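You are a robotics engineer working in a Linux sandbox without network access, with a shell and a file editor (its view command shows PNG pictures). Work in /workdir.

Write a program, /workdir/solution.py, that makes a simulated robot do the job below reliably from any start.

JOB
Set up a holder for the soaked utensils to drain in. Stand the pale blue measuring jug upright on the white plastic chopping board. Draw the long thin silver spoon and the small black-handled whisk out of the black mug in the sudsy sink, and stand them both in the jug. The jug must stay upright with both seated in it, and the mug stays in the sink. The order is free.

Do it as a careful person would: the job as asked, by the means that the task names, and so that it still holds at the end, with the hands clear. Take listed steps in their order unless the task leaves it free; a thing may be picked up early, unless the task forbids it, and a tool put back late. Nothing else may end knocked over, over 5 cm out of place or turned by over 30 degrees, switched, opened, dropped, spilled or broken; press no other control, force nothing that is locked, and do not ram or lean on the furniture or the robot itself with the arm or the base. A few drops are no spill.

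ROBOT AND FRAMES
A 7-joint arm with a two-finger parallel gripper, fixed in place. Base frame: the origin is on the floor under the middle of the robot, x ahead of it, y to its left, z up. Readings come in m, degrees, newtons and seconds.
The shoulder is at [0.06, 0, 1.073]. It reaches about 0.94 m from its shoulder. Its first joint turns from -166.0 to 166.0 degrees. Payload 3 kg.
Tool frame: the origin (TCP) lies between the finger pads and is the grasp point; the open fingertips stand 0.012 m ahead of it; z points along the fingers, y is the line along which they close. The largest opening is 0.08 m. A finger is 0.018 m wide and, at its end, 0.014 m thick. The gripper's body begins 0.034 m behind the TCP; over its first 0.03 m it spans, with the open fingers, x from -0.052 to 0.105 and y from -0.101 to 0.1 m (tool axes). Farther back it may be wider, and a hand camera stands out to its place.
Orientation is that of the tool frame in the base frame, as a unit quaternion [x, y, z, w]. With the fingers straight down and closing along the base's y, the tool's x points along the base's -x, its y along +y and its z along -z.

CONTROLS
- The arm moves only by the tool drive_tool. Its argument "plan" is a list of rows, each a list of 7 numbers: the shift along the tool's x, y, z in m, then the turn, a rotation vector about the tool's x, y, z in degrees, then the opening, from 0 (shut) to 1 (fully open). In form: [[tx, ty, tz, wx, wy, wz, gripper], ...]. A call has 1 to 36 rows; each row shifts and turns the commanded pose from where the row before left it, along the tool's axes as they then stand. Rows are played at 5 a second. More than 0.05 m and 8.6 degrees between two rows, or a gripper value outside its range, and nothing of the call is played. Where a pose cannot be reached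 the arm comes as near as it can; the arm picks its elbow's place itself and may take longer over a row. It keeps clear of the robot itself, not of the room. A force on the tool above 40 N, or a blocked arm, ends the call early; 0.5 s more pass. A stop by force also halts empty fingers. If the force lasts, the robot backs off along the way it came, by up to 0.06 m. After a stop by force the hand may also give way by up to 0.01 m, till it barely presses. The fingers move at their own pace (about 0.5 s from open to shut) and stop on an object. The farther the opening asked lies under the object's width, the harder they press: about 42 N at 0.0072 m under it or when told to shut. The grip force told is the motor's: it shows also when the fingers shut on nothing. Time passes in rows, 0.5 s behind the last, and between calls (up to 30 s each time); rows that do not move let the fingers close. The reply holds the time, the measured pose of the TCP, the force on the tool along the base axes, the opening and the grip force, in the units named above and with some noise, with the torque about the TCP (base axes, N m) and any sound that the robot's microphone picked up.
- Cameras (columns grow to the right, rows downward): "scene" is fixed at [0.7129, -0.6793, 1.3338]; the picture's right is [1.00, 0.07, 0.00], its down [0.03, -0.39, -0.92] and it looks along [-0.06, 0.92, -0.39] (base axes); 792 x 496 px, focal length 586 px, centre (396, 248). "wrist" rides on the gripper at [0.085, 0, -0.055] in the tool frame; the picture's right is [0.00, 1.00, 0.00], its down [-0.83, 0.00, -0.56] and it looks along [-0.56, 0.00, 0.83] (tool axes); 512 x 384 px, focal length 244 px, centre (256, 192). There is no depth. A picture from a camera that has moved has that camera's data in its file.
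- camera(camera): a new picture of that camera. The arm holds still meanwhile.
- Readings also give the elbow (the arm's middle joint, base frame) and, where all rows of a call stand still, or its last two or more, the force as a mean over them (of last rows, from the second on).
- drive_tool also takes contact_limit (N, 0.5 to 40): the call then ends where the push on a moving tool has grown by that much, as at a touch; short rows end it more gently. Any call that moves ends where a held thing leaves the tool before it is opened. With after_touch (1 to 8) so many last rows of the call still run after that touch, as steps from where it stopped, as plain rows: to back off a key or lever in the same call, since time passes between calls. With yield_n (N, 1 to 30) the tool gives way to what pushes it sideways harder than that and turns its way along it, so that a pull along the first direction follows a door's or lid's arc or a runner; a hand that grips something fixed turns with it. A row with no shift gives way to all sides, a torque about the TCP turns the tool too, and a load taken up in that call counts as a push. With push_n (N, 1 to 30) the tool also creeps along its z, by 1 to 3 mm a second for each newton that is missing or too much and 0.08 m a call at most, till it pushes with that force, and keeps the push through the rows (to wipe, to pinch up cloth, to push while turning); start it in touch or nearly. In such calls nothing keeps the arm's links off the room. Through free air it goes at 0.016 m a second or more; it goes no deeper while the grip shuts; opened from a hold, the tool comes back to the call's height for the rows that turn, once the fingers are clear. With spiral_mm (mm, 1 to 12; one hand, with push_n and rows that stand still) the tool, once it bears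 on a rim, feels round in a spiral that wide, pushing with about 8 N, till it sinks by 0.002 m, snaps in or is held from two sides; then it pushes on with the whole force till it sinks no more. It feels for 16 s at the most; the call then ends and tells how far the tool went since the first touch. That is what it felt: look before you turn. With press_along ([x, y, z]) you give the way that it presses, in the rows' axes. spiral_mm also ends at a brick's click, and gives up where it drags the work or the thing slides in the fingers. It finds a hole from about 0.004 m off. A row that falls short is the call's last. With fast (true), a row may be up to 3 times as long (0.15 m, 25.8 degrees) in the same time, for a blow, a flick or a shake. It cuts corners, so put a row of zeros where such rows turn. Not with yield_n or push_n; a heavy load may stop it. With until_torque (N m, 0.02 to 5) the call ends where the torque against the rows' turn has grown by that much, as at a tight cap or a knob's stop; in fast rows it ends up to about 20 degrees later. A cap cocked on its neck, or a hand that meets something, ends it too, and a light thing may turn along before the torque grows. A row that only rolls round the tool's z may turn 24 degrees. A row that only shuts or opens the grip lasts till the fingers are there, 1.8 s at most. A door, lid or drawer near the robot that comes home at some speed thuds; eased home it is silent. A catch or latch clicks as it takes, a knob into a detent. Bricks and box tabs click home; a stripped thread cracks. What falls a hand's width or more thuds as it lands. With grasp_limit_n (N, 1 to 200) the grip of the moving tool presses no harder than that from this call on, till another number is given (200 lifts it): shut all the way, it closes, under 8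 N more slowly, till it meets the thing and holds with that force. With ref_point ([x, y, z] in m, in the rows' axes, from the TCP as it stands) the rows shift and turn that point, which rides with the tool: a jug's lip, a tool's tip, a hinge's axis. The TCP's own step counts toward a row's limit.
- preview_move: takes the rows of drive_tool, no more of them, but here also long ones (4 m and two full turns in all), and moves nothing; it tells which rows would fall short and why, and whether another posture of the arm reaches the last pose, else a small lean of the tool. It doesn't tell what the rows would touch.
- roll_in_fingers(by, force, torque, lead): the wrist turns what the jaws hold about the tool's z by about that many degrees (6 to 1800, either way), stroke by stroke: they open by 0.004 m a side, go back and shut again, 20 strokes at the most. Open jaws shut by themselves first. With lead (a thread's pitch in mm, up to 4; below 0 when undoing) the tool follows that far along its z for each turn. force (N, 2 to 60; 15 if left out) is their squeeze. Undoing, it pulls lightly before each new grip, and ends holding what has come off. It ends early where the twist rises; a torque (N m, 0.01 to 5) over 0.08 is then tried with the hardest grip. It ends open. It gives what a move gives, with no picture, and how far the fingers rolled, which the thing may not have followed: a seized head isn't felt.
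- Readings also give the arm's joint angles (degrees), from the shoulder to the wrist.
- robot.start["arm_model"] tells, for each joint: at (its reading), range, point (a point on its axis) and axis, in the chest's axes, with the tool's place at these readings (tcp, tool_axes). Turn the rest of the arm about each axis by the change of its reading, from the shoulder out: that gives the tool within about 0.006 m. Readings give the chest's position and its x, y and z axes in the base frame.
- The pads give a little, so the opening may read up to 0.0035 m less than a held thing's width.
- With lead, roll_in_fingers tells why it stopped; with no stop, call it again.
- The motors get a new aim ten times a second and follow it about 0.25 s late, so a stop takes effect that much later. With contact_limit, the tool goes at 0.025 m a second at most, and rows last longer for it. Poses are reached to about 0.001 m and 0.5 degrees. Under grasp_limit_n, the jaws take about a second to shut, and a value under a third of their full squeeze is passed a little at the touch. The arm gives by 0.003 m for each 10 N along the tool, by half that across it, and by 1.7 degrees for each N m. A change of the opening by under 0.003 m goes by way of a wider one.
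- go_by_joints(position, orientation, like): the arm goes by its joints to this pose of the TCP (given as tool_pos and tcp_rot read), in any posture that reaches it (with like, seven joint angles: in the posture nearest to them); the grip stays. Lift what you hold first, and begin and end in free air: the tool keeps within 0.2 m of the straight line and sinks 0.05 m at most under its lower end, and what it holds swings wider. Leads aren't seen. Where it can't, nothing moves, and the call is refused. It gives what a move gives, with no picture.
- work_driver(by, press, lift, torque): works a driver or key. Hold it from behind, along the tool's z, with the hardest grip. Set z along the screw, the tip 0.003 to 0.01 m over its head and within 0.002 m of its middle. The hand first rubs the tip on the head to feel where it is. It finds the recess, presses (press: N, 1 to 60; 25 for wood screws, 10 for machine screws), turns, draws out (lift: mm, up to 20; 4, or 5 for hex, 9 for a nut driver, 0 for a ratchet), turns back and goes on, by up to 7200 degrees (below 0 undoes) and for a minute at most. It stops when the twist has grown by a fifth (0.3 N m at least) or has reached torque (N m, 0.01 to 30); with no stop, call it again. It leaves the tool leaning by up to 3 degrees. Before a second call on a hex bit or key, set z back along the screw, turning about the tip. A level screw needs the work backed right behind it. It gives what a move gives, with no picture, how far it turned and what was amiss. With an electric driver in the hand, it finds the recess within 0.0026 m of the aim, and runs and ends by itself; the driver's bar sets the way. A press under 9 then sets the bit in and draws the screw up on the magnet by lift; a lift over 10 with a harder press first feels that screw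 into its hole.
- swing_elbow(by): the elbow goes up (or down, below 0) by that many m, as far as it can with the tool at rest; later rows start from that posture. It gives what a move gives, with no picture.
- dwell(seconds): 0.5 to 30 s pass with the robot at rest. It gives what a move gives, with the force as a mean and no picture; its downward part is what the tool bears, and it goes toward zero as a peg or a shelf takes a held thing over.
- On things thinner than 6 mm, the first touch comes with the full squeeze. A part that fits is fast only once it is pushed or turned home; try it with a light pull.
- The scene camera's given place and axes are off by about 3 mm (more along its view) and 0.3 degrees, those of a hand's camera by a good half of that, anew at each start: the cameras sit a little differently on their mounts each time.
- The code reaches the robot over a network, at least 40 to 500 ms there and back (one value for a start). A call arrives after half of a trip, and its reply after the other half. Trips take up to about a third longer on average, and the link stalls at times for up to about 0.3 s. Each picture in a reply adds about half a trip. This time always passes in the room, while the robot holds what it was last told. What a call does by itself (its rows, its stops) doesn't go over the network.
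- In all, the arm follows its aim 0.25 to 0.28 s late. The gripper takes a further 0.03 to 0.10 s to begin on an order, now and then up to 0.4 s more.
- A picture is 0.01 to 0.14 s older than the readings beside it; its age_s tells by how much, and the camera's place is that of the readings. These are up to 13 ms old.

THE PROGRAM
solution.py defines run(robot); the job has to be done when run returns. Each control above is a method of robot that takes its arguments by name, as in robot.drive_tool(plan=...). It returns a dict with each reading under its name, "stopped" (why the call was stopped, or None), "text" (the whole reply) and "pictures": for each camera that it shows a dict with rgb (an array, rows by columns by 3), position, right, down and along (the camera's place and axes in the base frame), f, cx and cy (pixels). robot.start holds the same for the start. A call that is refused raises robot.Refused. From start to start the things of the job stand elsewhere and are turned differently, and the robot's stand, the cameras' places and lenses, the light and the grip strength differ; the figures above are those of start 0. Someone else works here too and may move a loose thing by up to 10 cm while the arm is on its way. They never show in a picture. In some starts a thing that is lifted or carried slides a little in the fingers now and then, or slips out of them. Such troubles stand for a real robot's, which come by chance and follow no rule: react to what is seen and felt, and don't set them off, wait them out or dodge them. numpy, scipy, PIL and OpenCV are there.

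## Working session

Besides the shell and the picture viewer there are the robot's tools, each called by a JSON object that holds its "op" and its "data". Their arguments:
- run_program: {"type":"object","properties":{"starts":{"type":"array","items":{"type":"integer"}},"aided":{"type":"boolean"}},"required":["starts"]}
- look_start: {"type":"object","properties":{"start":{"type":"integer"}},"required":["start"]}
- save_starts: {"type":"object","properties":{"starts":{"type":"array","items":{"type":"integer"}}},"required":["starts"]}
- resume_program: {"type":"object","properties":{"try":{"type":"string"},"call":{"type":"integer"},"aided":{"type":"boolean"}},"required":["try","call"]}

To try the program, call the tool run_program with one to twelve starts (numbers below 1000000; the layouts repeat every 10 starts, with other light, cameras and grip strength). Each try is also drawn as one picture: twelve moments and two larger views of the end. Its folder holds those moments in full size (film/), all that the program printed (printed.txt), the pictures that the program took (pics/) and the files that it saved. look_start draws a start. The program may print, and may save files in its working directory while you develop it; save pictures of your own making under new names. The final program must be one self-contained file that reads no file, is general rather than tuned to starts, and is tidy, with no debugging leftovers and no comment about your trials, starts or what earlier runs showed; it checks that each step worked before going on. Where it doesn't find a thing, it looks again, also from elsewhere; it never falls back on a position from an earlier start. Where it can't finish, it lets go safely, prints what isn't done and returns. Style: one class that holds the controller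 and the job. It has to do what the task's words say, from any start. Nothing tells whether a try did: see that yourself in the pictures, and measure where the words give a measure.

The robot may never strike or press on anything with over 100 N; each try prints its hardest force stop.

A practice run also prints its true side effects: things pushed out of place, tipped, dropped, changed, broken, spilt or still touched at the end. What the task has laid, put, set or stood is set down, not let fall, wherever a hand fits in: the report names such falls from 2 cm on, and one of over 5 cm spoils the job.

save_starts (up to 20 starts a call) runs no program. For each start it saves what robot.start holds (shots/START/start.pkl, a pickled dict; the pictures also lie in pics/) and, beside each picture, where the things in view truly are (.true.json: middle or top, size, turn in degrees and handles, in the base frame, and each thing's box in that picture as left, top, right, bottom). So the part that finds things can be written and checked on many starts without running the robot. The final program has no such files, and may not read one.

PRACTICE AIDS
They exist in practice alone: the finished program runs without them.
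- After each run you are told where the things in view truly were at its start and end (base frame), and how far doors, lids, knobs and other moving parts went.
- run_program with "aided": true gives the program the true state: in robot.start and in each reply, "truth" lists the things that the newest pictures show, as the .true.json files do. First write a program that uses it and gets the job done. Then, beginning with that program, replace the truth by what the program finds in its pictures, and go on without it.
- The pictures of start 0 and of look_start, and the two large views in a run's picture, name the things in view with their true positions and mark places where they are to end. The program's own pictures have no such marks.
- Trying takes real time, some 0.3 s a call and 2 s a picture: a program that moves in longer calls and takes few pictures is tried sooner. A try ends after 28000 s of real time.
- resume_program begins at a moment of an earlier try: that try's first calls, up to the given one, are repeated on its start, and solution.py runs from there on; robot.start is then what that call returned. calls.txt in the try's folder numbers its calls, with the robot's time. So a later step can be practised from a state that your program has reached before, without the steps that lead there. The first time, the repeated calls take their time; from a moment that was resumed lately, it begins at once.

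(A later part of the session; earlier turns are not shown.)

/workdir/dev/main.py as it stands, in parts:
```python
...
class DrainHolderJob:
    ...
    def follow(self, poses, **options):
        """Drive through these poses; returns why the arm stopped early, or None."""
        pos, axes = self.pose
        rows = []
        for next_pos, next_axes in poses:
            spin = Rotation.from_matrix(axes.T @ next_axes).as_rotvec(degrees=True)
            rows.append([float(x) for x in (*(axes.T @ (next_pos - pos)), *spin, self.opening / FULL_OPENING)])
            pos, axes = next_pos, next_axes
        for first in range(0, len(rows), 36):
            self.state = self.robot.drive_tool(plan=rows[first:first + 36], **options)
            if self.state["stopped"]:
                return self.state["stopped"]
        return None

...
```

```bash
cd /workdir; cut -c1-230 runs/007_start0/log.txt | grep -v "drive_tool [0-9]*  t.*o 0.08" | sed 's/drive_tool/dt/; s/, /,/g'
```

```text
3 swing_elbow 0 {'by': 0.3} t 7.4 [0.4017,-0.2347,1.3537] F [-0.5,-0.4,-0.4] T [-0.01,-0.02,-0.03] o 0.08 0.1 q [15,-20,-38,90,-10,113,12]  
4 camera wrist
6 camera wrist
8 camera wrist
  find_jug -> {base=[0.509,0.5215,0.9] handle=36 score=0.8168} [0.5s]
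  find_board -> {top=[0.502,0.236,0.911] heading=103 score=0.957} [1.8s]
  find_mug -> {rim=[0.861,-0.0949,0.8504] radius=0.043 floor=0.036 depth=0.1 score=0.4208} [0.4s]
10 camera wrist
  find_board -> {top=[0.5,0.236,0.911] heading=104 score=0.931} [0.4s]
12 camera wrist
14 camera wrist
  find_jug -> {base=[0.508,0.522,0.9] handle=36 score=0.6812} [0.2s]
  find_jug -> {base=[0.5085,0.5215,0.9] handle=0 score=0.726} [0.1s]
  plan_jug_grasp -> ([0.5521,0.4842,1.032] z[-0.05,0.04,-1.0]y[-0.76,0.65,0.07]) [0.0s]
15 dt 7  t 29.3 [0.5508,0.4842,1.0907] F [-0.6,0.3,0.3] T [-0.06,-0.03,-0.01] o 0.0399 0.1 q [42,26,2,80,3,75,-6]  
16 dt 1  t 30.1 [0.5523,0.4855,1.0915] F [-0.5,-0.2,-0.1] T [0.02,0.0,-0.01] o 0.0399 0.0 q [42,26,2,80,3,75,-6]  
17 camera wrist
18 dwell 0 {'seconds': 1.5} t 32.4 [0.5523,0.4855,1.0915] F [0.2,0.1,-0.1] T [-0.01,-0.02,0.0] o 0.0399 0.0 q [42,26,2,80,3,75,-6]  
  weigh -> 0.1 [0.0s]
19 dt 12 {'contact_limit': 4.0} t 35.5 [0.5527,0.4838,1.0327] F [0.0,-0.2,-0.4] T [0.01,0.0,-0.02] o 0.0399 0.1 q [42,28,2,86,3,68,-7]  
  feel -> False [0.0s]
20 dt 1  t 36.5 [0.5525,0.4841,1.0326] F [-0.8,0.2,0.3] T [-0.01,0.09,-0.01] o 0.003 41.9 q [42,28,2,86,3,68,-7]  
21 camera wrist
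22 dt 4  t 38.0 [0.5524,0.4843,1.0633] F [0.7,-0.2,-2.5] T [-0.05,-0.02,-0.02] o 0.003 41.9 q [42,27,2,82,3,72,-6]  
23 dwell 0 {'seconds': 1.5} t 40.1 [0.5523,0.4843,1.0634] F [-0.1,-1.3,-0.9] T [-0.02,-0.11,-0.01] o 0.003 42.6 q [42,27,2,82,3,72,-6]  
  weigh -> 0.9 [0.0s]
24 camera wrist
25 dt 19  t 44.7 [0.5269,0.1844,1.0646] F [-0.7,-0.1,-1.7] T [-0.08,-0.04,0.02] o 0.003 42.4 q [28,-7,-7,127,4,61,-9]  
26 camera wrist
27 camera scene
28 dwell 0 {'seconds': 1.5} t 47.2 [0.527,0.1845,1.0646] F [0.1,-0.5,-1.8] T [-0.1,0.01,0.0] o 0.003 41.6 q [28,-7,-7,127,4,60,-9]  
  weigh -> 1.8 [0.0s]
29 dt 13 {'contact_limit': 2.5} t 50.3 [0.528,0.1835,1.0436] F [0.3,0.6,0.3] T [-0.07,0.0,0.01] o 0.003 41.9 q [28,-5,-7,129,4,58,-10] stopped in row 12: the force on the tool changed by as much as was asked; t
  feel -> True [0.0s]
30 dt 1  t 51.4 [0.528,0.1835,1.0436] F [-0.1,-0.6,0.7] T [0.05,-0.01,-0.02] o 0.0301 0.1 q [28,-5,-7,129,4,58,-10]  
31 dt 4  t 52.8 [0.5273,0.182,1.0941] F [0.4,0.8,0.0] T [0.03,-0.02,0.02] o 0.0301 0.1 q [27,-8,-7,124,3,65,-9]  
32 dt 3  t 54.0 [0.5265,0.1818,1.1744] F [-0.8,0.2,0.2] T [-0.03,0.03,-0.02] o 0.0797 0.0 q [27,-11,-6,116,3,76,-9]  
  move_jug -> None [0.7s]
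33 dt 5  t 55.6 [0.4551,0.1577,1.2364] F [1.6,0.3,0.3] T [-0.03,0.01,0.0] o 0.0797 0.1 q [31,-31,-10,128,4,72,-39]  
34 camera wrist
35 dt 6  t 57.6 [0.4162,0.1912,1.2407] F [0.1,-0.1,0.2] T [-0.05,0.01,-0.06] o 0.0797 0.0 q [23,-36,4,132,3,70,-2]  
36 camera wrist
37 dt 7  t 59.9 [0.4062,0.2412,1.2378] F [-0.5,-0.5,-0.7] T [0.01,0.03,0.03] o 0.0797 0.2 q [15,-33,18,128,2,72,35]  
38 camera wrist
  find_jug -> {base=[0.5005,0.234,0.911] handle=12 score=0.5789} [0.3s]
  find_jug -> {base=[0.501,0.234,0.911] handle=0 score=0.6028} [0.1s]
  find_standing whisk -> {foot=[0.6174,0.201,0.9103] axis=[-0.3545,-0.0366,0.9343] tip=[0.5448,0.1935,1.1019] score=0.1558 end=0.195} [0.5s]
  find_standing spoon -> {foot=[0.4998,0.2829,0.9223] axis=[-0.3206,-0.4079,0.8549] tip=[0.419,0.1801,1.1377] score=0.1272 end=0.269} [0.5s]
  inspect -> None [1.7s]
39 dt 19  t 66.0 [0.7543,-0.082,1.1405] F [0.0,0.0,0.1] T [-0.02,-0.02,-0.01] o 0.0797 0.0 q [-6,21,-1,82,0,69,0]  
40 camera wrist
  find_mug -> {rim=[0.8575,-0.0927,0.8549] radius=0.043 floor=0.036 depth=0.1 score=0.7553} [0.0s]
41 dt 7  t 68.2 [0.8191,-0.1197,1.0449] F [0.9,0.4,0.0] T [0.02,0.0,-0.07] o 0.0797 0.1 q [-22,32,12,84,19,46,-59]  
42 camera wrist
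43 dt 7  t 70.5 [0.807,-0.0886,1.048] F [-0.3,-0.1,0.5] T [-0.02,0.01,-0.03] o 0.0797 0.1 q [-1,25,-6,97,4,30,-2]  
44 camera wrist
45 dt 7  t 72.9 [0.8249,-0.0557,1.0474] F [-0.8,0.4,0.1] T [-0.01,-0.01,0.01] o 0.0797 0.1 q [19,34,-26,84,-10,46,54]  
46 swing_elbow 0 {'by': 0.3} t 74.1 [0.8251,-0.0553,1.0475] F [-0.1,0.5,0.2] T [0.0,-0.01,0.0] o 0.0797 0.0 q [8,32,-12,84,-20,47,59]  
47 camera wrist
  find_mug -> {rim=[0.8599,-0.0929,0.8502] radius=0.043 floor=0.036 depth=0.1 score=0.7743} [0.1s]
  find_standing whisk -> {foot=[0.8699,-0.0825,0.7511] axis=[-0.0511,-0.432,0.9004] tip=[0.8594,-0.171,0.9357] score=0.8656 end=0.207} [0.3s]
  find_standing spoon -> {foot=[0.8651,-0.1072,0.7507] axis=[0.3319,0.1103,0.9369] tip=[0.9488,-0.0794,0.9868] score=0.4199 end=0.253} [0.4s]
  plan_draw whisk -> ([0.8607,-0.1598,0.9123] z[0.19,-0.06,-0.98]y[0.96,0.23,0.17] 30 0.009526) [0.5s]
48 dt 10  t 78.3 [0.8508,-0.1559,0.9619] F [-0.4,-0.4,0.0] T [0.01,-0.02,0.01] o 0.0367 0.1 q [-7,50,-7,63,5,57,64]  
49 camera wrist
50 dwell 0 {'seconds': 1.5} t 80.6 [0.8507,-0.156,0.9617] F [-0.6,-0.1,0.5] T [-0.01,0.01,-0.02] o 0.0367 0.1 q [-7,50,-7,63,5,57,64]  
  weigh -> -0.5 [0.0s]
51 dt 11 {'contact_limit': 3.0} t 83.4 [0.8608,-0.1607,0.9113] F [0.3,-0.1,0.3] T [-0.03,0.04,-0.01] o 0.0367 0.0 q [-7,56,-7,59,5,54,64]  
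  feel -> False [0.0s]
52 camera wrist
53 dt 1  t 84.6 [0.8608,-0.1606,0.9112] F [0.4,-0.3,0.0] T [-0.02,-0.01,-0.01] o 0.0149 42.0 q [-7,56,-7,59,5,54,64]  
54 camera wrist
55 dt 24 {'contact_limit': 8.0} t 90.2 [0.8614,-0.1606,1.0243] F [-0.5,-0.1,-0.6] T [-0.02,0.0,0.05] o 0.0147 42.0 q [-7,51,-8,50,5,67,64]  
  feel -> False [0.0s]
56 dwell 0 {'seconds': 1.5} t 92.3 [0.8614,-0.1606,1.0241] F [-0.8,-0.1,-0.1] T [0.01,0.0,-0.01] o 0.0147 41.8 q [-7,51,-8,50,5,67,64]  
  weigh -> 0.1 [0.0s]
57 camera wrist
58 dt 6  t 94.4 [0.8376,-0.156,1.1234] F [-0.6,-0.2,-0.4] T [-0.01,0.04,-0.01] o 0.0147 41.9 q [-7,44,-8,49,5,76,64]  
59 camera scene
  draw whisk -> 30 [2.0s]
  plan_seat whisk -> ([0.5465,0.2584,1.0805] z[0.12,0.06,-0.99]y[-0.47,0.88,0.0] [0.336,0.1785,0.9248] 0.01216 0.02) [0.1s]
60 dt 18  t 99.1 [0.5417,0.2575,1.2617] F [1.0,-0.1,0.3] T [0.03,0.02,0.02] o 0.0147 41.7 q [15,-7,12,101,2,79,-1]  
61 dt 1  t 100.7 [0.5469,0.2592,1.2622] F [-0.4,-0.5,0.7] T [-0.02,-0.04,-0.01] o 0.0147 42.5 q [15,-6,12,99,1,79,-1]  
62 dt 1  t 102.3 [0.5473,0.2584,1.2591] F [-0.3,-0.3,0.0] T [0.02,0.03,0.0] o 0.0147 42.0 q [15,-6,12,100,1,79,-1]  
63 camera wrist
64 camera scene
65 dwell 0 {'seconds': 1.5} t 104.8 [0.5472,0.2584,1.2592] F [0.4,-0.1,-0.3] T [-0.01,0.0,-0.05] o 0.0147 41.9 q [15,-6,12,100,1,79,-1]  
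  weigh -> 0.3 [0.0s]
66 dt 33 {'contact_limit': 2.0} t 112.2 [0.5466,0.2572,1.096] F [-0.5,-0.6,-0.3] T [0.02,-0.01,0.01] o 0.0147 42.2 q [15,-5,13,122,1,55,-1]  
  feel -> False [0.0s]
67 dt 12 {'contact_limit': 1.5} t 113.7 [0.5469,0.257,1.0928] F [0.5,-0.2,-0.3] T [-0.02,-0.02,-0.01] o 0.0147 42.1 q [15,-4,13,122,1,54,-1] stopped in row 4: the force on the tool changed by as much as was ask
  feel -> True [0.0s]
68 camera scene
69 dt 1  t 114.9 [0.5469,0.257,1.0928] F [0.0,0.0,0.4] T [0.01,0.0,0.0] o 0.0357 0.0 q [15,-4,13,122,1,54,-1]  
70 dt 6  t 116.7 [0.5538,0.2614,1.1529] F [0.5,-0.1,0.6] T [0.04,0.0,0.04] o 0.0357 0.0 q [15,-5,13,114,2,63,-1]  
71 dt 3  t 117.9 [0.5534,0.26,1.2534] F [-0.3,0.6,0.0] T [0.03,0.03,-0.03] o 0.0798 0.1 q [15,-5,12,100,1,78,-1]  
  seat whisk -> None [0.3s]
72 dt 7  t 120.0 [0.4527,0.1519,1.2354] F [0.3,-0.1,-0.1] T [0.01,-0.01,0.0] o 0.0798 0.0 q [17,-32,0,129,10,73,-45]  
73 camera wrist
74 dt 7  t 122.2 [0.4171,0.1909,1.2386] F [-0.1,-0.3,-0.3] T [0.02,0.0,0.01] o 0.0798 0.1 q [11,-37,13,132,10,71,-8]  
75 camera wrist
76 dt 7  t 124.3 [0.4068,0.2418,1.2371] F [0.1,0.4,0.4] T [0.0,0.0,0.0] o 0.0798 0.1 q [2,-36,27,128,9,73,29]  
77 swing_elbow 0 {'by': 0.3} t 125.9 [0.4065,0.2419,1.2374] F [0.0,0.5,-0.6] T [0.02,0.0,0.02] o 0.0798 0.1 q [34,-31,4,128,-8,73,43]  
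78 camera wrist
  find_jug -> {base=[0.5005,0.234,0.911] handle=12 score=0.5638} [0.3s]
  find_jug -> {base=[0.501,0.234,0.911] handle=0 score=0.5981} [0.1s]
  find_standing whisk -> {foot=[0.4892,0.2248,0.9132] axis=[0.3435,0.1949,0.9187] tip=[0.5596,0.2648,1.1015] score=0.9501 end=0.201} [0.3s]
  find_standing spoon -> {foot=[0.5313,0.2484,0.9093] axis=[-0.4375,-0.2262,0.8703] tip=[0.421,0.1914,1.1287] score=0.206 end=0.239} [0.5s]
  inspect -> None [1.3s]
79 dt 19  t 131.6 [0.7535,-0.0818,1.1398] F [-0.6,0.4,0.9] T [-0.05,-0.02,0.02] o 0.0798 0.0 q [10,22,-21,82,9,69,-5]  
80 camera wrist
  find_mug -> {rim=[0.8599,-0.0941,0.8511] radius=0.043 floor=0.036 depth=0.1 score=0.7839} [0.0s]
81 dt 7  t 133.9 [0.819,-0.1233,1.0441] F [0.0,0.7,-0.5] T [0.03,-0.01,0.02] o 0.0798 0.1 q [-8,32,-6,83,31,50,-65]  
82 camera wrist
83 dt 7  t 136.1 [0.81,-0.0884,1.0466] F [0.0,0.0,0.8] T [-0.03,0.01,0.07] o 0.0798 0.0 q [13,27,-22,96,18,31,-11]  
84 camera wrist
85 dt 7  t 138.3 [0.8278,-0.0577,1.0475] F [-0.5,0.2,1.1] T [0.03,0.02,0.02] o 0.0798 0.0 q [32,40,-44,83,8,47,44]  
86 swing_elbow 0 {'by': 0.3} t 139.6 [0.8274,-0.0578,1.0468] F [-0.3,-0.2,0.2] T [-0.02,0.03,-0.04] o 0.0798 0.2 q [20,35,-27,83,-8,46,52]  
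87 camera wrist
  find_mug -> {rim=[0.8614,-0.0936,0.8472] radius=0.043 floor=0.036 depth=0.1 score=0.8464} [0.1s]
  find_standing spoon -> {foot=[0.8784,-0.1073,0.7462] axis=[0.2604,0.1241,0.9575] tip=[0.944,-0.076,0.9875] score=0.4204 end=0.25} [0.4s]
  plan_draw spoon -> ([0.9362,-0.0797,0.9588] z[0.64,-0.17,-0.75]y[0.09,0.98,-0.15] 55 0.02) [0.2s]
88 dt 10  t 143.2 [0.9049,-0.0701,0.9977] F [0.3,-0.4,0.4] T [0.0,0.01,-0.01] o 0.0305 0.0 q [2,45,-9,79,-7,16,6]  
89 dt 1  t 144.0 [0.9047,-0.0714,0.9957] F [-0.4,0.3,-0.9] T [0.0,-0.01,-0.03] o 0.0305 0.0 q [3,45,-10,79,-8,16,7]  
90 camera wrist
91 dwell 0 {'seconds': 1.5} t 146.2 [0.9047,-0.0713,0.9958] F [0.1,-1.0,0.8] T [-0.01,0.02,0.01] o 0.0305 0.0 q [3,45,-10,79,-8,16,7]  
  weigh -> -0.8 [0.0s]
92 dt 10 {'contact_limit': 3.0} t 148.8 [0.9343,-0.0804,0.9587] F [0.3,1.1,0.2] T [-0.05,-0.04,-0.05] o 0.0305 0.1 q [0,55,-8,66,-6,18,4]  
  feel -> False [0.0s]
93 dt 1  t 149.6 [0.936,-0.0798,0.9585] F [-0.3,0.6,0.0] T [-0.02,-0.01,-0.01] o 0.0305 0.1 q [0,56,-8,66,-6,19,6]  
94 camera wrist
95 dt 1  t 150.8 [0.936,-0.0798,0.9584] F [0.6,-0.5,-0.2] T [0.01,-0.01,0.03] o 0.0024 42.4 q [0,56,-8,66,-6,19,6]  
96 camera wrist
97 dt 24 {'contact_limit': 8.0} t 156.4 [0.937,-0.0782,1.0733] F [0.4,0.1,-0.7] T [0.0,-0.01,0.01] o 0.0024 42.3 q [0,48,-7,62,-6,29,2]  
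  feel -> False [0.0s]
98 dwell 0 {'seconds': 1.5} t 158.5 [0.937,-0.0782,1.0732] F [0.2,0.0,-0.5] T [0.02,-0.01,-0.02] o 0.0024 41.7 q [0,48,-7,62,-6,29,2]  
  weigh -> 0.5 [0.0s]
99 camera wrist
100 dt 5  t 160.4 [0.9368,-0.0823,1.1691] F [0.7,0.6,0.2] T [0.02,-0.02,0.0] o 0.0024 42.1 q [-1,48,-6,48,-4,44,0]  
101 camera scene
  draw spoon -> 55 [1.3s]
  plan_seat spoon -> ([0.5328,0.2969,1.1211] z[0.63,-0.16,-0.76]y[-0.05,0.97,-0.25] [0.2718,0.2532,0.9285] 0.01605 0.003152) [0.4s]
102 dt 20  t 165.6 [0.5347,0.3004,1.3009] F [-0.2,-0.5,-0.6] T [0.04,-0.01,-0.04] o 0.0024 41.6 q [31,-14,9,111,-35,62,43]  
103 dt 1  t 166.4 [0.5332,0.2973,1.3018] F [0.5,0.1,-1.0] T [0.02,0.02,-0.01] o 0.0024 41.7 q [31,-14,8,111,-34,62,43]  
104 camera wrist
105 camera scene
106 dwell 0 {'seconds': 1.5} t 169.1 [0.5331,0.2974,1.3021] F [0.0,1.1,-0.9] T [0.03,0.01,0.02] o 0.0024 41.7 q [31,-14,8,111,-34,62,43]  
  weigh -> 0.9 [0.0s]
107 dt 34 {'contact_limit': 2.0} t 176.5 [0.5316,0.2948,1.1371] F [0.5,0.7,-0.6] T [0.04,-0.08,0.03] o 0.0024 41.7 q [28,-11,10,130,-45,43,58]  
  feel -> False [0.0s]
108 dt 13 {'contact_limit': 1.5} t 179.7 [0.5337,0.2976,1.1188] F [0.0,0.1,-0.6] T [-0.01,-0.04,0.01] o 0.0024 42.7 q [27,-10,10,131,-48,42,62]  
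  feel -> False [0.0s]
109 camera scene
110 dt 1  t 180.9 [0.5337,0.2974,1.1189] F [-0.2,-0.5,-0.2] T [0.01,-0.01,0.0] o 0.0302 0.0 q [27,-10,10,131,-47,42,62]  
111 dt 6  t 182.7 [0.5207,0.3113,1.1754] F [-0.3,0.3,-0.5] T [0.02,0.0,0.0] o 0.0302 0.0 q [29,-13,12,126,-41,49,56]  
112 dt 2  t 183.8 [0.5193,0.3133,1.2501] F [-0.2,-0.4,-0.5] T [-0.04,-0.01,-0.03] o 0.0797 0.1 q [30,-14,12,118,-36,57,48]  
  seat spoon -> None [0.7s]
113 dt 12  t 186.8 [0.4534,0.1509,1.238] F [-0.2,0.2,-0.5] T [-0.01,0.0,0.01] o 0.0797 0.1 q [46,-34,-22,128,-5,72,-33]  
114 camera wrist
115 dt 7  t 189.0 [0.4194,0.1898,1.2386] F [-0.5,-1.0,0.2] T [0.0,0.0,0.01] o 0.0797 0.2 q [38,-37,-8,132,-6,70,6]  
116 camera wrist
117 dt 7  t 191.3 [0.4058,0.2405,1.2385] F [0.2,-0.5,-0.1] T [-0.02,-0.03,-0.01] o 0.0797 0.0 q [31,-32,6,128,-6,73,42]  
118 camera wrist
  find_jug -> {base=[0.491,0.234,0.911] handle=12 score=0.5587} [0.3s]
  find_jug -> {base=[0.4915,0.234,0.911] handle=0 score=0.564} [0.1s]
  find_standing whisk -> {foot=[0.4668,0.2183,0.9154] axis=[0.4435,0.1658,0.8808] tip=[0.5577,0.2522,1.096] score=0.92 end=0.206} [0.4s]
  find_standing spoon -> {foot=[0.4588,0.2383,0.9124] axis=[0.471,0.0665,0.8796] tip=[0.5775,0.2551,1.134] score=0.2322 end=0.246} [0.6s]
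  inspect -> None [1.5s]
```

View /workdir/runs/007_start0/film.png

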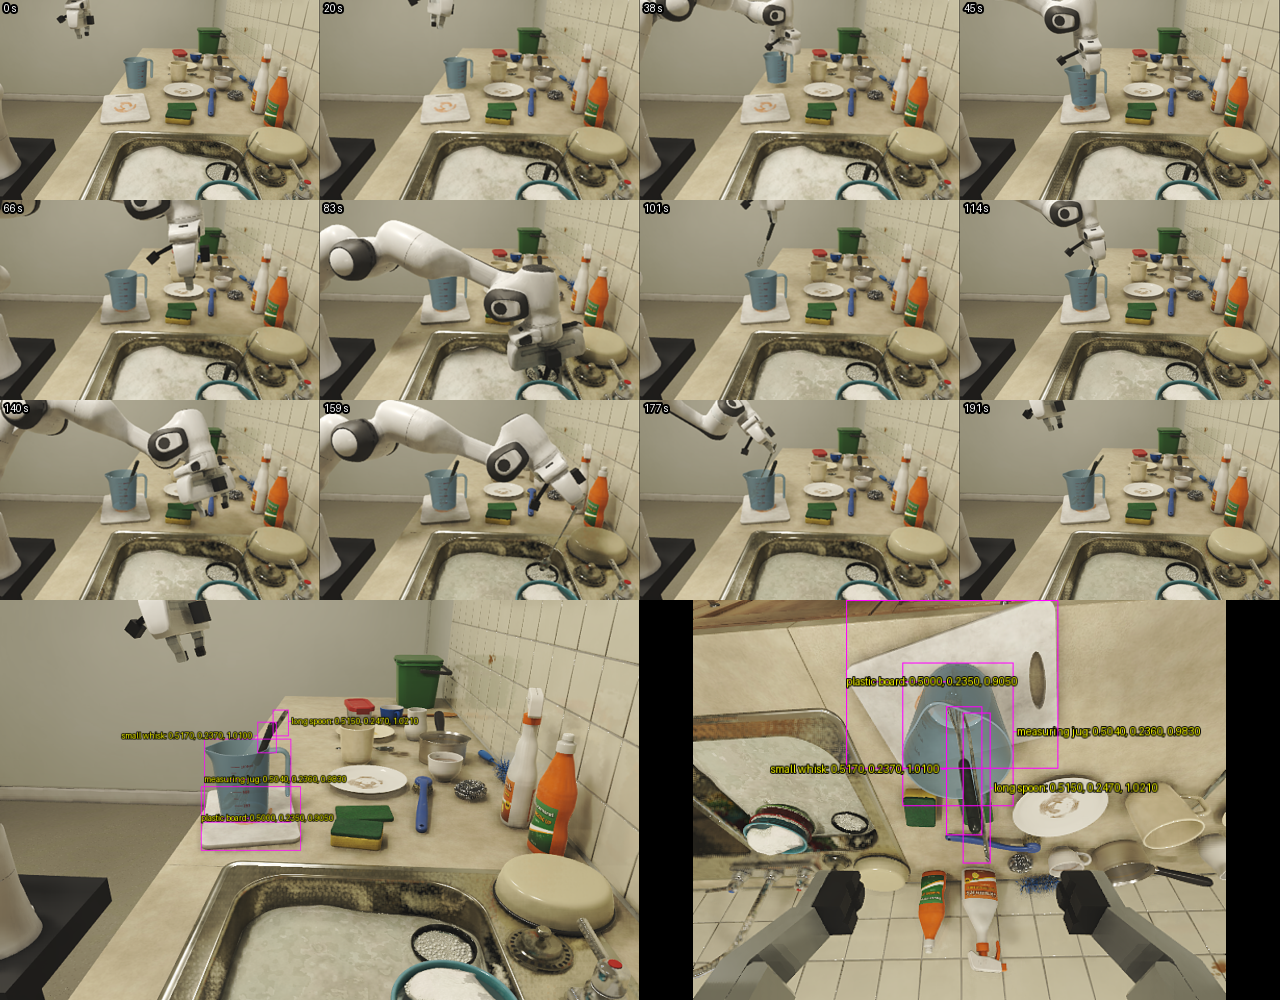

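```bash
cd /workdir/dev; wc -l main.py trace.py; sed -n 1,420p main.py
```

```text
  765 main.py
   43 trace.py
  808 total
"""Stand the measuring jug on the chopping board and move the whisk and the spoon from the mug into it.

Things are found by fitting their known shapes to several pictures of the hand camera. Grasps and
placements are chosen among many hand poses by clearance and reach. Every step is checked by eye or
by touch, and what has gone wrong is looked for afresh and done again.
"""
import cv2
import numpy as np
from scipy.spatial.transform import Rotation

UP = np.array([0.0, 0.0, 1.0])

# The robot (m).
SHOULDER = np.array([0.06, 0.0, 1.073])
HAND_LENGTH, WRIST_OFFSET = 0.207, 0.088
WRIST_NEAR, WRIST_FAR = 0.33, 0.706
CAMERA_IN_TOOL = np.array([0.085, 0.0, -0.055])
FULL_OPENING = 0.08

# The kitchen and the things (m).
COUNTER_Z = 0.900
TRANSIT_Z = 1.25
BOARD_LENGTH, BOARD_WIDTH, BOARD_THICK = 0.28, 0.19, 0.011
BOARD_Z = COUNTER_Z + BOARD_THICK
JUG_FOOT_R, JUG_RIM_R, JUG_HEIGHT, JUG_FLOOR = 0.050, 0.060, 0.145, 0.004
JUG_HANDLE = np.array([(0.072, 0.125), (0.082, 0.124), (0.092, 0.116), (0.095, 0.10), (0.095, 0.08),
                       (0.094, 0.06), (0.093, 0.045), (0.092, 0.03)])
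JUG_SPOUT = np.array([(-0.066, 0.143), (-0.069, 0.144)])
MUG_RIM_R, MUG_RIM_Z, MUG_DEPTH = 0.045, 0.850, 0.100
MUG_FREE_R = 0.098
UTENSILS = {
    "whisk": {"length": 0.205, "radius": 0.008, "head": 0.012, "hold": 0.026, "open": 0.036, "sure": 0.6},
    "spoon": {"length": 0.252, "radius": 0.003, "head": 0.014, "hold": 0.030, "open": 0.030, "sure": 0.3},
}


def unit(v):
    v = np.asarray(v, float)
    return v / np.linalg.norm(v, axis=-1, keepdims=True)


def level(degrees):
    """Horizontal unit vectors with these headings."""
    a = np.radians(degrees)
    return np.stack([np.cos(a), np.sin(a), np.zeros_like(a)], -1)


def heading_of(v):
    return float(np.degrees(np.arctan2(v[1], v[0])))


def wrap(degrees):
    return (degrees + 180.0) % 360.0 - 180.0


def turn(axis, degrees):
    return Rotation.from_rotvec(unit(axis) * np.radians(degrees)).as_matrix()


def grid(centre, half, step):
    """Points of a level square grid."""
    ticks = np.arange(-half, half + step / 2, step)
    x, y = (a.ravel() for a in np.meshgrid(ticks, ticks))
    return np.asarray(centre, float) + np.stack([x, y, 0 * x], -1)


def hand_axes(heading, lean, axis=UP):
    """Tool axes whose fingers point down `axis`, leaning by `lean` toward `heading`, camera behind them."""
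    ahead = unit(level(heading) - axis * (level(heading) @ axis))
    c, s = np.cos(np.radians(lean)), np.sin(np.radians(lean))
    x, z = -axis * s - ahead * c, -axis * c + ahead * s
    return np.stack([x, np.cross(z, x), z], 1)


def project(view, points):
    """Pixels and depths of points in a view."""
    d = (np.asarray(points, float) - view["position"]) @ view["axes"]
    depth = np.maximum(d[..., 2:], 1e-3)
    return d[..., :2] / depth * view["f"] + view["centre"], depth[..., 0]


def sample(image, uv):
    """Bilinear samples of a one-channel image, zero outside it."""
    flat = np.clip(uv, -9, 9999).astype(np.float32).reshape(-1, 2)
    padded = np.zeros((-(-len(flat) // 256) * 256, 2), np.float32)
    padded[:len(flat)] = flat
    values = cv2.remap(image, padded.reshape(-1, 256, 2), None, cv2.INTER_LINEAR)
    return values.reshape(-1)[:len(flat)].reshape(uv.shape[:-1])


def read(view, channel, points):
    """A channel's values at points, and how far each point is in plain view."""
    uv, _ = project(view, points)
    return sample(view[channel], uv), sample(view["free"], uv)


def climb(score, start, steps, halvings):
    """Pattern search for the maximum of a score that takes many rows of parameters at once."""
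    moves = np.stack(np.meshgrid(*[(0.0, -s, s) for s in steps], indexing="ij"), -1).reshape(-1, len(steps))
    best = np.array(start, float)
    for _ in range(halvings + 1):
        for _ in range(12):
            scores = score(best + moves)
            k = int(np.argmax(scores))
            best = best + moves[k]
            if k == 0:
                break
        moves = moves / 2
    return best, float(scores[k])


class Setback(Exception):
    """A step did not work; the job looks again and goes on from what it sees."""


class DrainHolderJob:
    def __init__(self, robot):
        self.robot = robot
        self.state = robot.start
        self.opening = FULL_OPENING
        self.jug = self.board = self.mug = None
        self.in_jug = {}

    # ------------------------------------------------------------------ pictures

    @staticmethod
    def make_view(picture, hand=None):
        """A picture's camera, its light and colour maps, and which pixels the fingers leave free."""
        rgb = cv2.GaussianBlur(picture["rgb"].astype(np.float32), (0, 0), 0.6)
        red, green, blue = np.moveaxis(np.log(rgb + 12.0), 2, 0)
        view = {"position": np.array(picture["position"]), "f": picture["f"],
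                "axes": np.stack([picture["right"], picture["down"], picture["along"]], 1),
                "centre": np.array([picture["cx"] - 0.5, picture["cy"] - 0.5])}
        free = np.ones(red.shape, np.float32)
        if hand is not None:
            pos, axes, opening = hand
            profile = ((-0.001, 0.013), (0.016, 0.013), (-0.001, -0.010), (0.008, -0.040), (0.030, -0.024), (0.030, -0.040))
            finger = np.array([(x, opening / 2 + y, z) for x in (-0.012, 0.012) for y, z in profile])
            for side in (1, -1):
                uv, _ = project(view, pos + (finger * (1, side, 1)) @ axes.T)
                cv2.fillConvexPoly(free, cv2.convexHull(uv.astype(np.int32)), 0.0)
        seen = free > 0
        light, cool, teal = (red + green + blue) / 3, blue - red, green - red
        light -= np.percentile(light[seen], 75)
        cool -= np.median(cool[seen])
        teal -= np.median(teal[seen])
        gx, gy = (cv2.Sobel(light, cv2.CV_32F, *d) / 8 for d in ((1, 0), (0, 1)))
        xx, yy, xy = (cv2.GaussianBlur(g, (0, 0), 2.5) for g in (gx * gx, gy * gy, gx * gy))
        view.update(
            free=cv2.erode(free, np.ones((5, 5), np.uint8), borderValue=0), light=light, cool=cool,
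            white=cool + 0.35 * light, grain=((xx - yy) / (xx + yy + 1e-4), 2 * xy / (xx + yy + 1e-4)),
            pale=np.clip((cool - 0.12) / 0.22, 0, 1) * np.clip((0.95 - cool) / 0.15, 0, 1) * np.clip((0.55 - teal) / 0.1, 0, 1))
        return view

    @staticmethod
    def hide(view, points, width=None):
        """The view with the hull of these points, or a line of this width through them, left out."""
        free = view["free"].copy()
        uv, depth = project(view, points)
        uv = np.rint(np.clip(uv, -9999, 9999)).astype(np.int32)
        if width is None:
            cv2.fillConvexPoly(free, cv2.convexHull(uv), 0.0)
        else:
            cv2.polylines(free, [uv], False, 0.0, int(min(width * view["f"] / depth.mean(), 200)) + 1)
        return dict(view, free=free)

    def look(self, camera="wrist"):
        picture = self.robot.camera(camera=camera)["pictures"][camera]
        return self.make_view(picture, (*self.pose, self.state["opening"]) if camera == "wrist" else None)

    # ------------------------------------------------------------------ finding the jug

    @staticmethod
    def jug_body(base, grow=0.0):
        ring = level(np.arange(0, 360, 7.5))
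        return base + np.vstack([ring * (JUG_FOOT_R + grow) + UP * 0.002, ring * (JUG_RIM_R + grow) + UP * JUG_HEIGHT])

    def jug_outline(self, view, base):
        """Pixels evenly spread round the silhouette of the jug's body, and their outward normals."""
        uv, _ = project(view, self.jug_body(base))
        hull = cv2.convexHull(uv.astype(np.float32))[:, 0].astype(float)
        hull = np.vstack([hull, hull[:1]])
        run = np.r_[0, np.cumsum(np.linalg.norm(np.diff(hull, axis=0), axis=1))]
        at = np.linspace(0, run[-1], 72, endpoint=False)
        edge = np.stack([np.interp(at, run, hull[:, 0]), np.interp(at, run, hull[:, 1])], 1)
        tangent = unit(np.roll(edge, -1, 0) - np.roll(edge, 1, 0) + 1e-9)
        return edge, np.stack([tangent[:, 1], -tangent[:, 0]], 1)

    def jug_score(self, views, base, gap):
        """How much of an upright jug's outline is bluer inside than outside."""
        total = weight = 0.0
        for view in views:
            edge, out = self.jug_outline(view, base)
            inner, outer = edge - out * gap, edge + out * gap
            free = sample(view["free"], inner) * sample(view["free"], outer)
            total += np.sum(np.clip((sample(view["cool"], inner) - sample(view["cool"], outer)) / 0.3, 0, 1) * free)
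            weight += free.sum()
        return total / max(weight, 50.0)

    def find_jug(self, views, bases):
        """The upright jug near one of these places: its base, its handle's heading and the fit's score."""
        core = np.array([level(a) * r + UP * z for a in range(0, 360, 60)
                         for r, z in ((0.035, 0.012), (0.04, 0.07), (0.045, 0.135))])
        total = weight = 0.0
        for view in views:
            pale, free = read(view, "pale", bases[:, None] + core)
            total, weight = total + (pale * free).sum(1), weight + free.sum(1)
        fill = total / np.maximum(weight, 14.0)
        base = max(bases[np.argsort(-fill)[:30]], key=lambda b: self.jug_score(views, b, 7.0))
        for gap, step in ((5.0, 0.004), (1.6, 0.002)):
            xy, score = climb(lambda rows: [self.jug_score(views, np.r_[p, base[2]], gap) for p in rows],
                              base[:2], [step] * 2, 2)
            base = np.r_[xy, base[2]]
        headings = np.arange(0, 360, 4.0)
        parts = np.vstack([JUG_HANDLE, JUG_SPOUT])
        points = base + level(headings)[:, None] * parts[:, :1] + UP * parts[:, 1:]
        votes = 0.0
        for view in views:
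            edge, out = self.jug_outline(view, base)
            uv, _ = project(view, points)
            beside = np.einsum("abkj,kj->abk", uv[:, :, None] - edge, out).max(2) > 2.5
            votes = votes + ((sample(view["pale"], uv) - 0.35) * sample(view["free"], uv) * beside).sum(1)
        votes = sum(np.roll(votes, k) for k in (-1, 0, 1))
        return {"base": base, "handle": headings[np.argmax(votes)], "score": score if fill.max() > 0.4 else 0.0}

    # ------------------------------------------------------------------ finding the board

    @staticmethod
    def board_score(views, poses, gap):
        """For rows of (x, y, heading): how well all four edges of the board show, whiter inside."""
        along, across = level(poses[:, 2])[:, None, None], level(poses[:, 2] + 90.0)[:, None, None]
        t = np.linspace(-0.8, 0.8, 10)
        one = np.ones_like(t)
        local = np.array([(one, t), (-one, t), (t, one), (t, -one)]).transpose(0, 2, 1)
        normal = np.trunc(local)
        centre = np.c_[poses[:, :2], np.full(len(poses), BOARD_Z)][:, None, None]
        edge = centre + along * local[..., :1] * BOARD_LENGTH / 2 + across * local[..., 1:] * BOARD_WIDTH / 2
        out = (along * normal[..., :1] + across * normal[..., 1:]) * gap
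        total = weight = 0.0
        for view in views:
            (inner, a), (outer, b) = read(view, "white", edge - out), read(view, "white", edge + out)
            total = total + (np.tanh(np.maximum(inner - outer, 0) / 0.15) * a * b).sum(2)
            weight = weight + (a * b).sum(2)
        return np.exp(np.log(total / np.maximum(weight, 4.0) + 0.02).mean(1))

    def find_board(self, views, centres):
        """The board near one of these places: the middle of its top, its heading and the fit's score."""
        face = level(np.arange(0, 360, 30.0)) * 0.082
        total = weight = 0.0
        for view in views:
            white, free = read(view, "white", centres[:, None] + face)
            light, _ = read(view, "light", centres[:, None] + face)
            total, weight = total + ((white > -0.02) * (light > -0.3) * free).sum(1), weight + free.sum(1)
        centres = centres[np.argsort(-total / np.maximum(weight, 6.0))[:1000], :2]
        poses = [np.c_[centres, np.full(len(centres), heading)] for heading in np.arange(0, 180, 7.5)]
        scores = np.concatenate([self.board_score(views, rows, 0.013) for rows in poses])
        poses, fits = np.vstack(poses), []
        for _ in range(3):
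            pose = poses[np.argmax(scores)]
            scores[np.linalg.norm(poses[:, :2] - pose[:2], axis=1) < 0.06] = 0.0
            for gap in (0.008, 0.005):
                pose, score = climb(lambda rows: self.board_score(views, rows, gap), pose, [0.004, 0.004, 2.0], 1)
            fits.append({"top": np.r_[pose[:2], BOARD_Z], "heading": pose[2], "score": score})
        return max(fits, key=lambda fit: fit["score"])

    # ------------------------------------------------------------------ finding the mug

    @staticmethod
    def mug_score(views, centres, gap):
        """How well a thin dark ring with bright suds in it shows round these centres."""
        ring = level(np.arange(0, 360, 15.0))
        total = weight = 0.0
        for view in views:
            (inner, a), (rim, _), (outer, b) = (read(view, "light", centres[:, None] + ring * (MUG_RIM_R + d))
                                                for d in (-gap, 0.0, gap))
            dark = np.clip((inner - rim) / 0.9, 0, 1) + np.clip((outer - rim) / 0.9, 0, 1)
            total, weight = total + (dark * (inner > -0.8) * a * b).sum(1) / 2, weight + (a * b).sum(1)
        return total / np.maximum(weight, 20.0)

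    def find_mug(self, views, centres):
        """The mug near one of these places: the middle of its rim and the fit's score."""
        fits = []
        for view in views:
            suds, free = read(view, "light", centres[:, None] + level(np.arange(0, 360, 60.0)) * 0.02)
            suds = np.median(suds, 1)
            uv, _ = project(view, centres[:, None] + level(np.arange(0, 360, 30.0)) * MUG_RIM_R)
            rim = np.percentile(sample(cv2.erode(view["light"], np.ones((5, 5), np.uint8)), uv), 70, axis=1)
            rough = np.where((free.min(1) > 0.5) & (suds > -0.7), suds - rim, -9.0)
            near = (centres[np.argsort(-rough)[:150], None] + grid(np.zeros(3), 0.0045, 0.003)).reshape(-1, 3)
            start = near[np.argmax(self.mug_score([view], near, 0.009))]
            sight = start + np.outer(np.arange(-0.016, 0.017, 0.004), unit(view["position"] - start))
            start = sight[np.argmax(self.mug_score(views, sight, 0.009))]
            rim, score = climb(lambda rows: self.mug_score(views, rows, 0.007), start, [0.002] * 3, 2)
            fits.append({"rim": rim, "radius": MUG_RIM_R - 0.002, "floor": 0.036, "depth": MUG_DEPTH, "score": score})
        return max(fits, key=lambda fit: fit["score"])

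    # ------------------------------------------------------------------ finding the utensils

    @staticmethod
    def rod_evidence(views, name, feet, axes, spots, slack=0.0):
        """Per view, line and spot along it: how much it looks like this utensil's handle, and if it is seen."""
        shape = UTENSILS[name]
        points = feet[:, None] + axes[:, None] * spots[:, None]
        radius = shape["radius"] * np.clip(spots / (0.8 * shape["length"]), 0.75, 1.0)[:, None]
        fits, frees = [], []
        for view in views:
            uv, depth = project(view, points)
            run = unit(uv[:, -1] - uv[:, 0] + 1e-9)
            normal = np.stack([run[:, 1], -run[:, 0]], 1)[:, None]
            scale = (view["f"] / depth)[..., None]
            inner, outer = normal * scale * radius * 0.55, normal * (scale * (radius + slack) + 2.0)
            left, right, a, b = (sample(view["light"], uv + d) for d in (outer, -outer, inner, -inner))
            if name == "whisk":
                core = np.maximum(a, b)
                sides = np.tanh(np.maximum(left - core, 0) / 0.7) + np.tanh(np.maximum(right - core, 0) / 0.7)
                fit = (sides + 1) / 3 * np.clip((-0.6 - core) / 0.4, 0, 1)
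            else:
                core = (a + b + sample(view["light"], uv)) / 3
                contrast = np.maximum(np.minimum(left, right) - core, 0.5 * (core - np.maximum(left, right)))
                cool = sample(view["cool"], uv) - np.maximum(sample(view["cool"], uv + outer), sample(view["cool"], uv - outer))
                nx, ny = normal[..., 0], normal[..., 1]
                aligned = sample(view["grain"][0], uv) * (nx * nx - ny * ny) + sample(view["grain"][1], uv) * 2 * nx * ny
                fit = np.tanh(np.maximum(contrast, 0) / 0.35 + np.clip(cool, 0, 0.15) * 3) * np.clip(aligned / 0.7, 0, 1)
            free = sample(view["free"], uv + outer) * sample(view["free"], uv - outer)
            fits.append(fit * free)
            frees.append(free)
        return np.array(fits), np.array(frees)

    def rod_score(self, views, name, feet, axes, spots, slack=0.0):
        """How well all views agree that the handle runs along each of these lines."""
        fit, free = self.rod_evidence(views, name, feet, axes, spots, slack)
        return np.exp(np.log((fit + 0.1 * (1 - free)).mean(2) + 0.03).mean(0))

    def find_standing(self, views, name, vessel):
        """The utensil that stands in this vessel, as its foot, axis and tip, or None."""
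        shape, rim, depth = UTENSILS[name], vessel["rim"], vessel["depth"]
        length = shape["length"]
        if name == "spoon":
            views = [self.hide(v, rim + level(np.arange(0, 361, 10.0)) * (vessel["radius"] + 0.002), 0.012) for v in views]
        feet = grid(rim - UP * depth, vessel["floor"], 0.004)
        feet = feet[np.linalg.norm((feet - rim)[:, :2], axis=1) < vessel["floor"] + 0.001]
        rests = rim + level(np.arange(0, 360, 4.0)) * (vessel["radius"] - shape["radius"])
        axes = unit(rests[None] - feet[:, None]).reshape(-1, 3)
        feet = np.repeat(feet, len(rests), 0)
        rough = self.rod_score(views, name, feet, axes, np.linspace(length - 0.06, length - 0.02, 3), 0.002)
        keep = np.argsort(-rough)[:1500]
        feet, axes = feet[keep], axes[keep]
        spots = np.linspace(0.122, length - 0.012, 24)
        scores = self.rod_score(views, name, feet, axes, spots, 0.001)
        low_z, high_z = rim[2] - depth + 0.11, rim[2] - depth + 0.85 * length

        def lines(rows):
            low, high = np.c_[rows[:, :2], np.full(len(rows), low_z)], np.c_[rows[:, 2:], np.full(len(rows), high_z)]
            axis = unit(high - low)
            return low - axis * 0.11 / axis[:, 2:], axis

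        fits = []
        for _ in range(3):
            k = np.argmax(scores)
            start = np.concatenate([(feet[k] + axes[k] / axes[k, 2] * (z - feet[k, 2]))[:2] for z in (low_z, high_z)])
            fits.append(climb(lambda rows: self.rod_score(views, name, *lines(rows), spots), start, [0.002] * 4, 2))
            scores[np.linalg.norm(feet - feet[k] + (axes - axes[k]) * length, axis=1) < 0.015] = 0.0
        best, score = max(fits, key=lambda fit: fit[1])
        foot, axis = lines(best[None])
        ends = np.arange(length - 0.03, length + 0.02, 0.001)
        fit, free = self.rod_evidence(views, name, foot, axis, ends)
        profile = fit[:, 0].sum(0) / np.maximum(free[:, 0].sum(0), 1.0)
        end = ends[np.argmax(np.cumsum(profile - 0.5 * profile[:15].mean()))]
        tip = foot[0] + axis[0] * (0.5 * (end + length))
        return {"foot": tip - axis[0] * length, "axis": axis[0], "tip": tip, "score": score, "end": end}

    # ------------------------------------------------------------------ reach and clearance

    @staticmethod
    def wrist_distance(pos, axes):
        """How far from the shoulder the wrist has to be for this pose of the tool."""
        to_shoulder = SHOULDER - pos + HAND_LENGTH * axes[:, 2]
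        along = to_shoulder @ axes[:, 2]
        return float(np.hypot(along, np.linalg.norm(to_shoulder - along * axes[:, 2]) - WRIST_OFFSET))

    def in_reach(self, positions, axes):
        return all(WRIST_NEAR <= self.wrist_distance(p, axes) <= WRIST_FAR for p in positions)

    @staticmethod
    def bearing(point):
        return heading_of(point - SHOULDER)

    @staticmethod
    def clearance(obstacles, positions, axes, opening, fingers=True):
        """The least distance between obstacle points and the hand, a set of boxes, at these positions."""
        w = opening / 2
        boxes = np.array([
            ((-0.021, 0.0, -0.050), (0.021, 0.101, -0.034)), ((-0.034, 0.0, -0.110), (0.034, 0.104, -0.050)),
            ((0.030, 0.0, -0.090), (0.112, 0.018, -0.040)), ((-0.054, 0.0, -0.085), (-0.030, 0.047, -0.040)),
            ((-0.055, 0.0, -0.260), (0.055, 0.060, -0.110)),
            ((-0.009, w, -0.012), (0.009, w + 0.014, 0.012)), ((-0.011, w + 0.006, -0.034), (0.011, w + 0.027, -0.016)),
        ])[:None if fingers else -2]
        local = ((obstacles[None] - np.array(positions)[:, None]) @ axes).reshape(-1, 1, 3)
        local[..., 1] = np.abs(local[..., 1])
        beyond = np.maximum(boxes[:, 0] - local, local - boxes[:, 1])
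        return float((np.linalg.norm(np.maximum(beyond, 0), axis=2) + np.minimum(beyond.max(2), 0)).min())

    @staticmethod
    def rod_points(utensil):
        return np.linspace(utensil["foot"], utensil["tip"], 36)

    def jug_points(self, jug):
        handle = jug["base"] + level(jug["handle"]) * JUG_HANDLE[:, :1] + UP * JUG_HANDLE[:, 1:]
        spout = jug["base"] + level(jug["handle"]) * JUG_SPOUT[:, :1] + UP * JUG_SPOUT[:, 1:]
        return np.vstack([self.jug_body(jug["base"])[48:], handle + UP * 0.005, spout])

    # ------------------------------------------------------------------ moving

    @property
    def pose(self):
        return np.array(self.state["tool_pos"]), Rotation.from_quat(self.state["tcp_rot"]).as_matrix()

    def follow(self, poses, **options):
        """Drive through these poses; returns why the arm stopped early, or None."""
        pos, axes = self.pose
```

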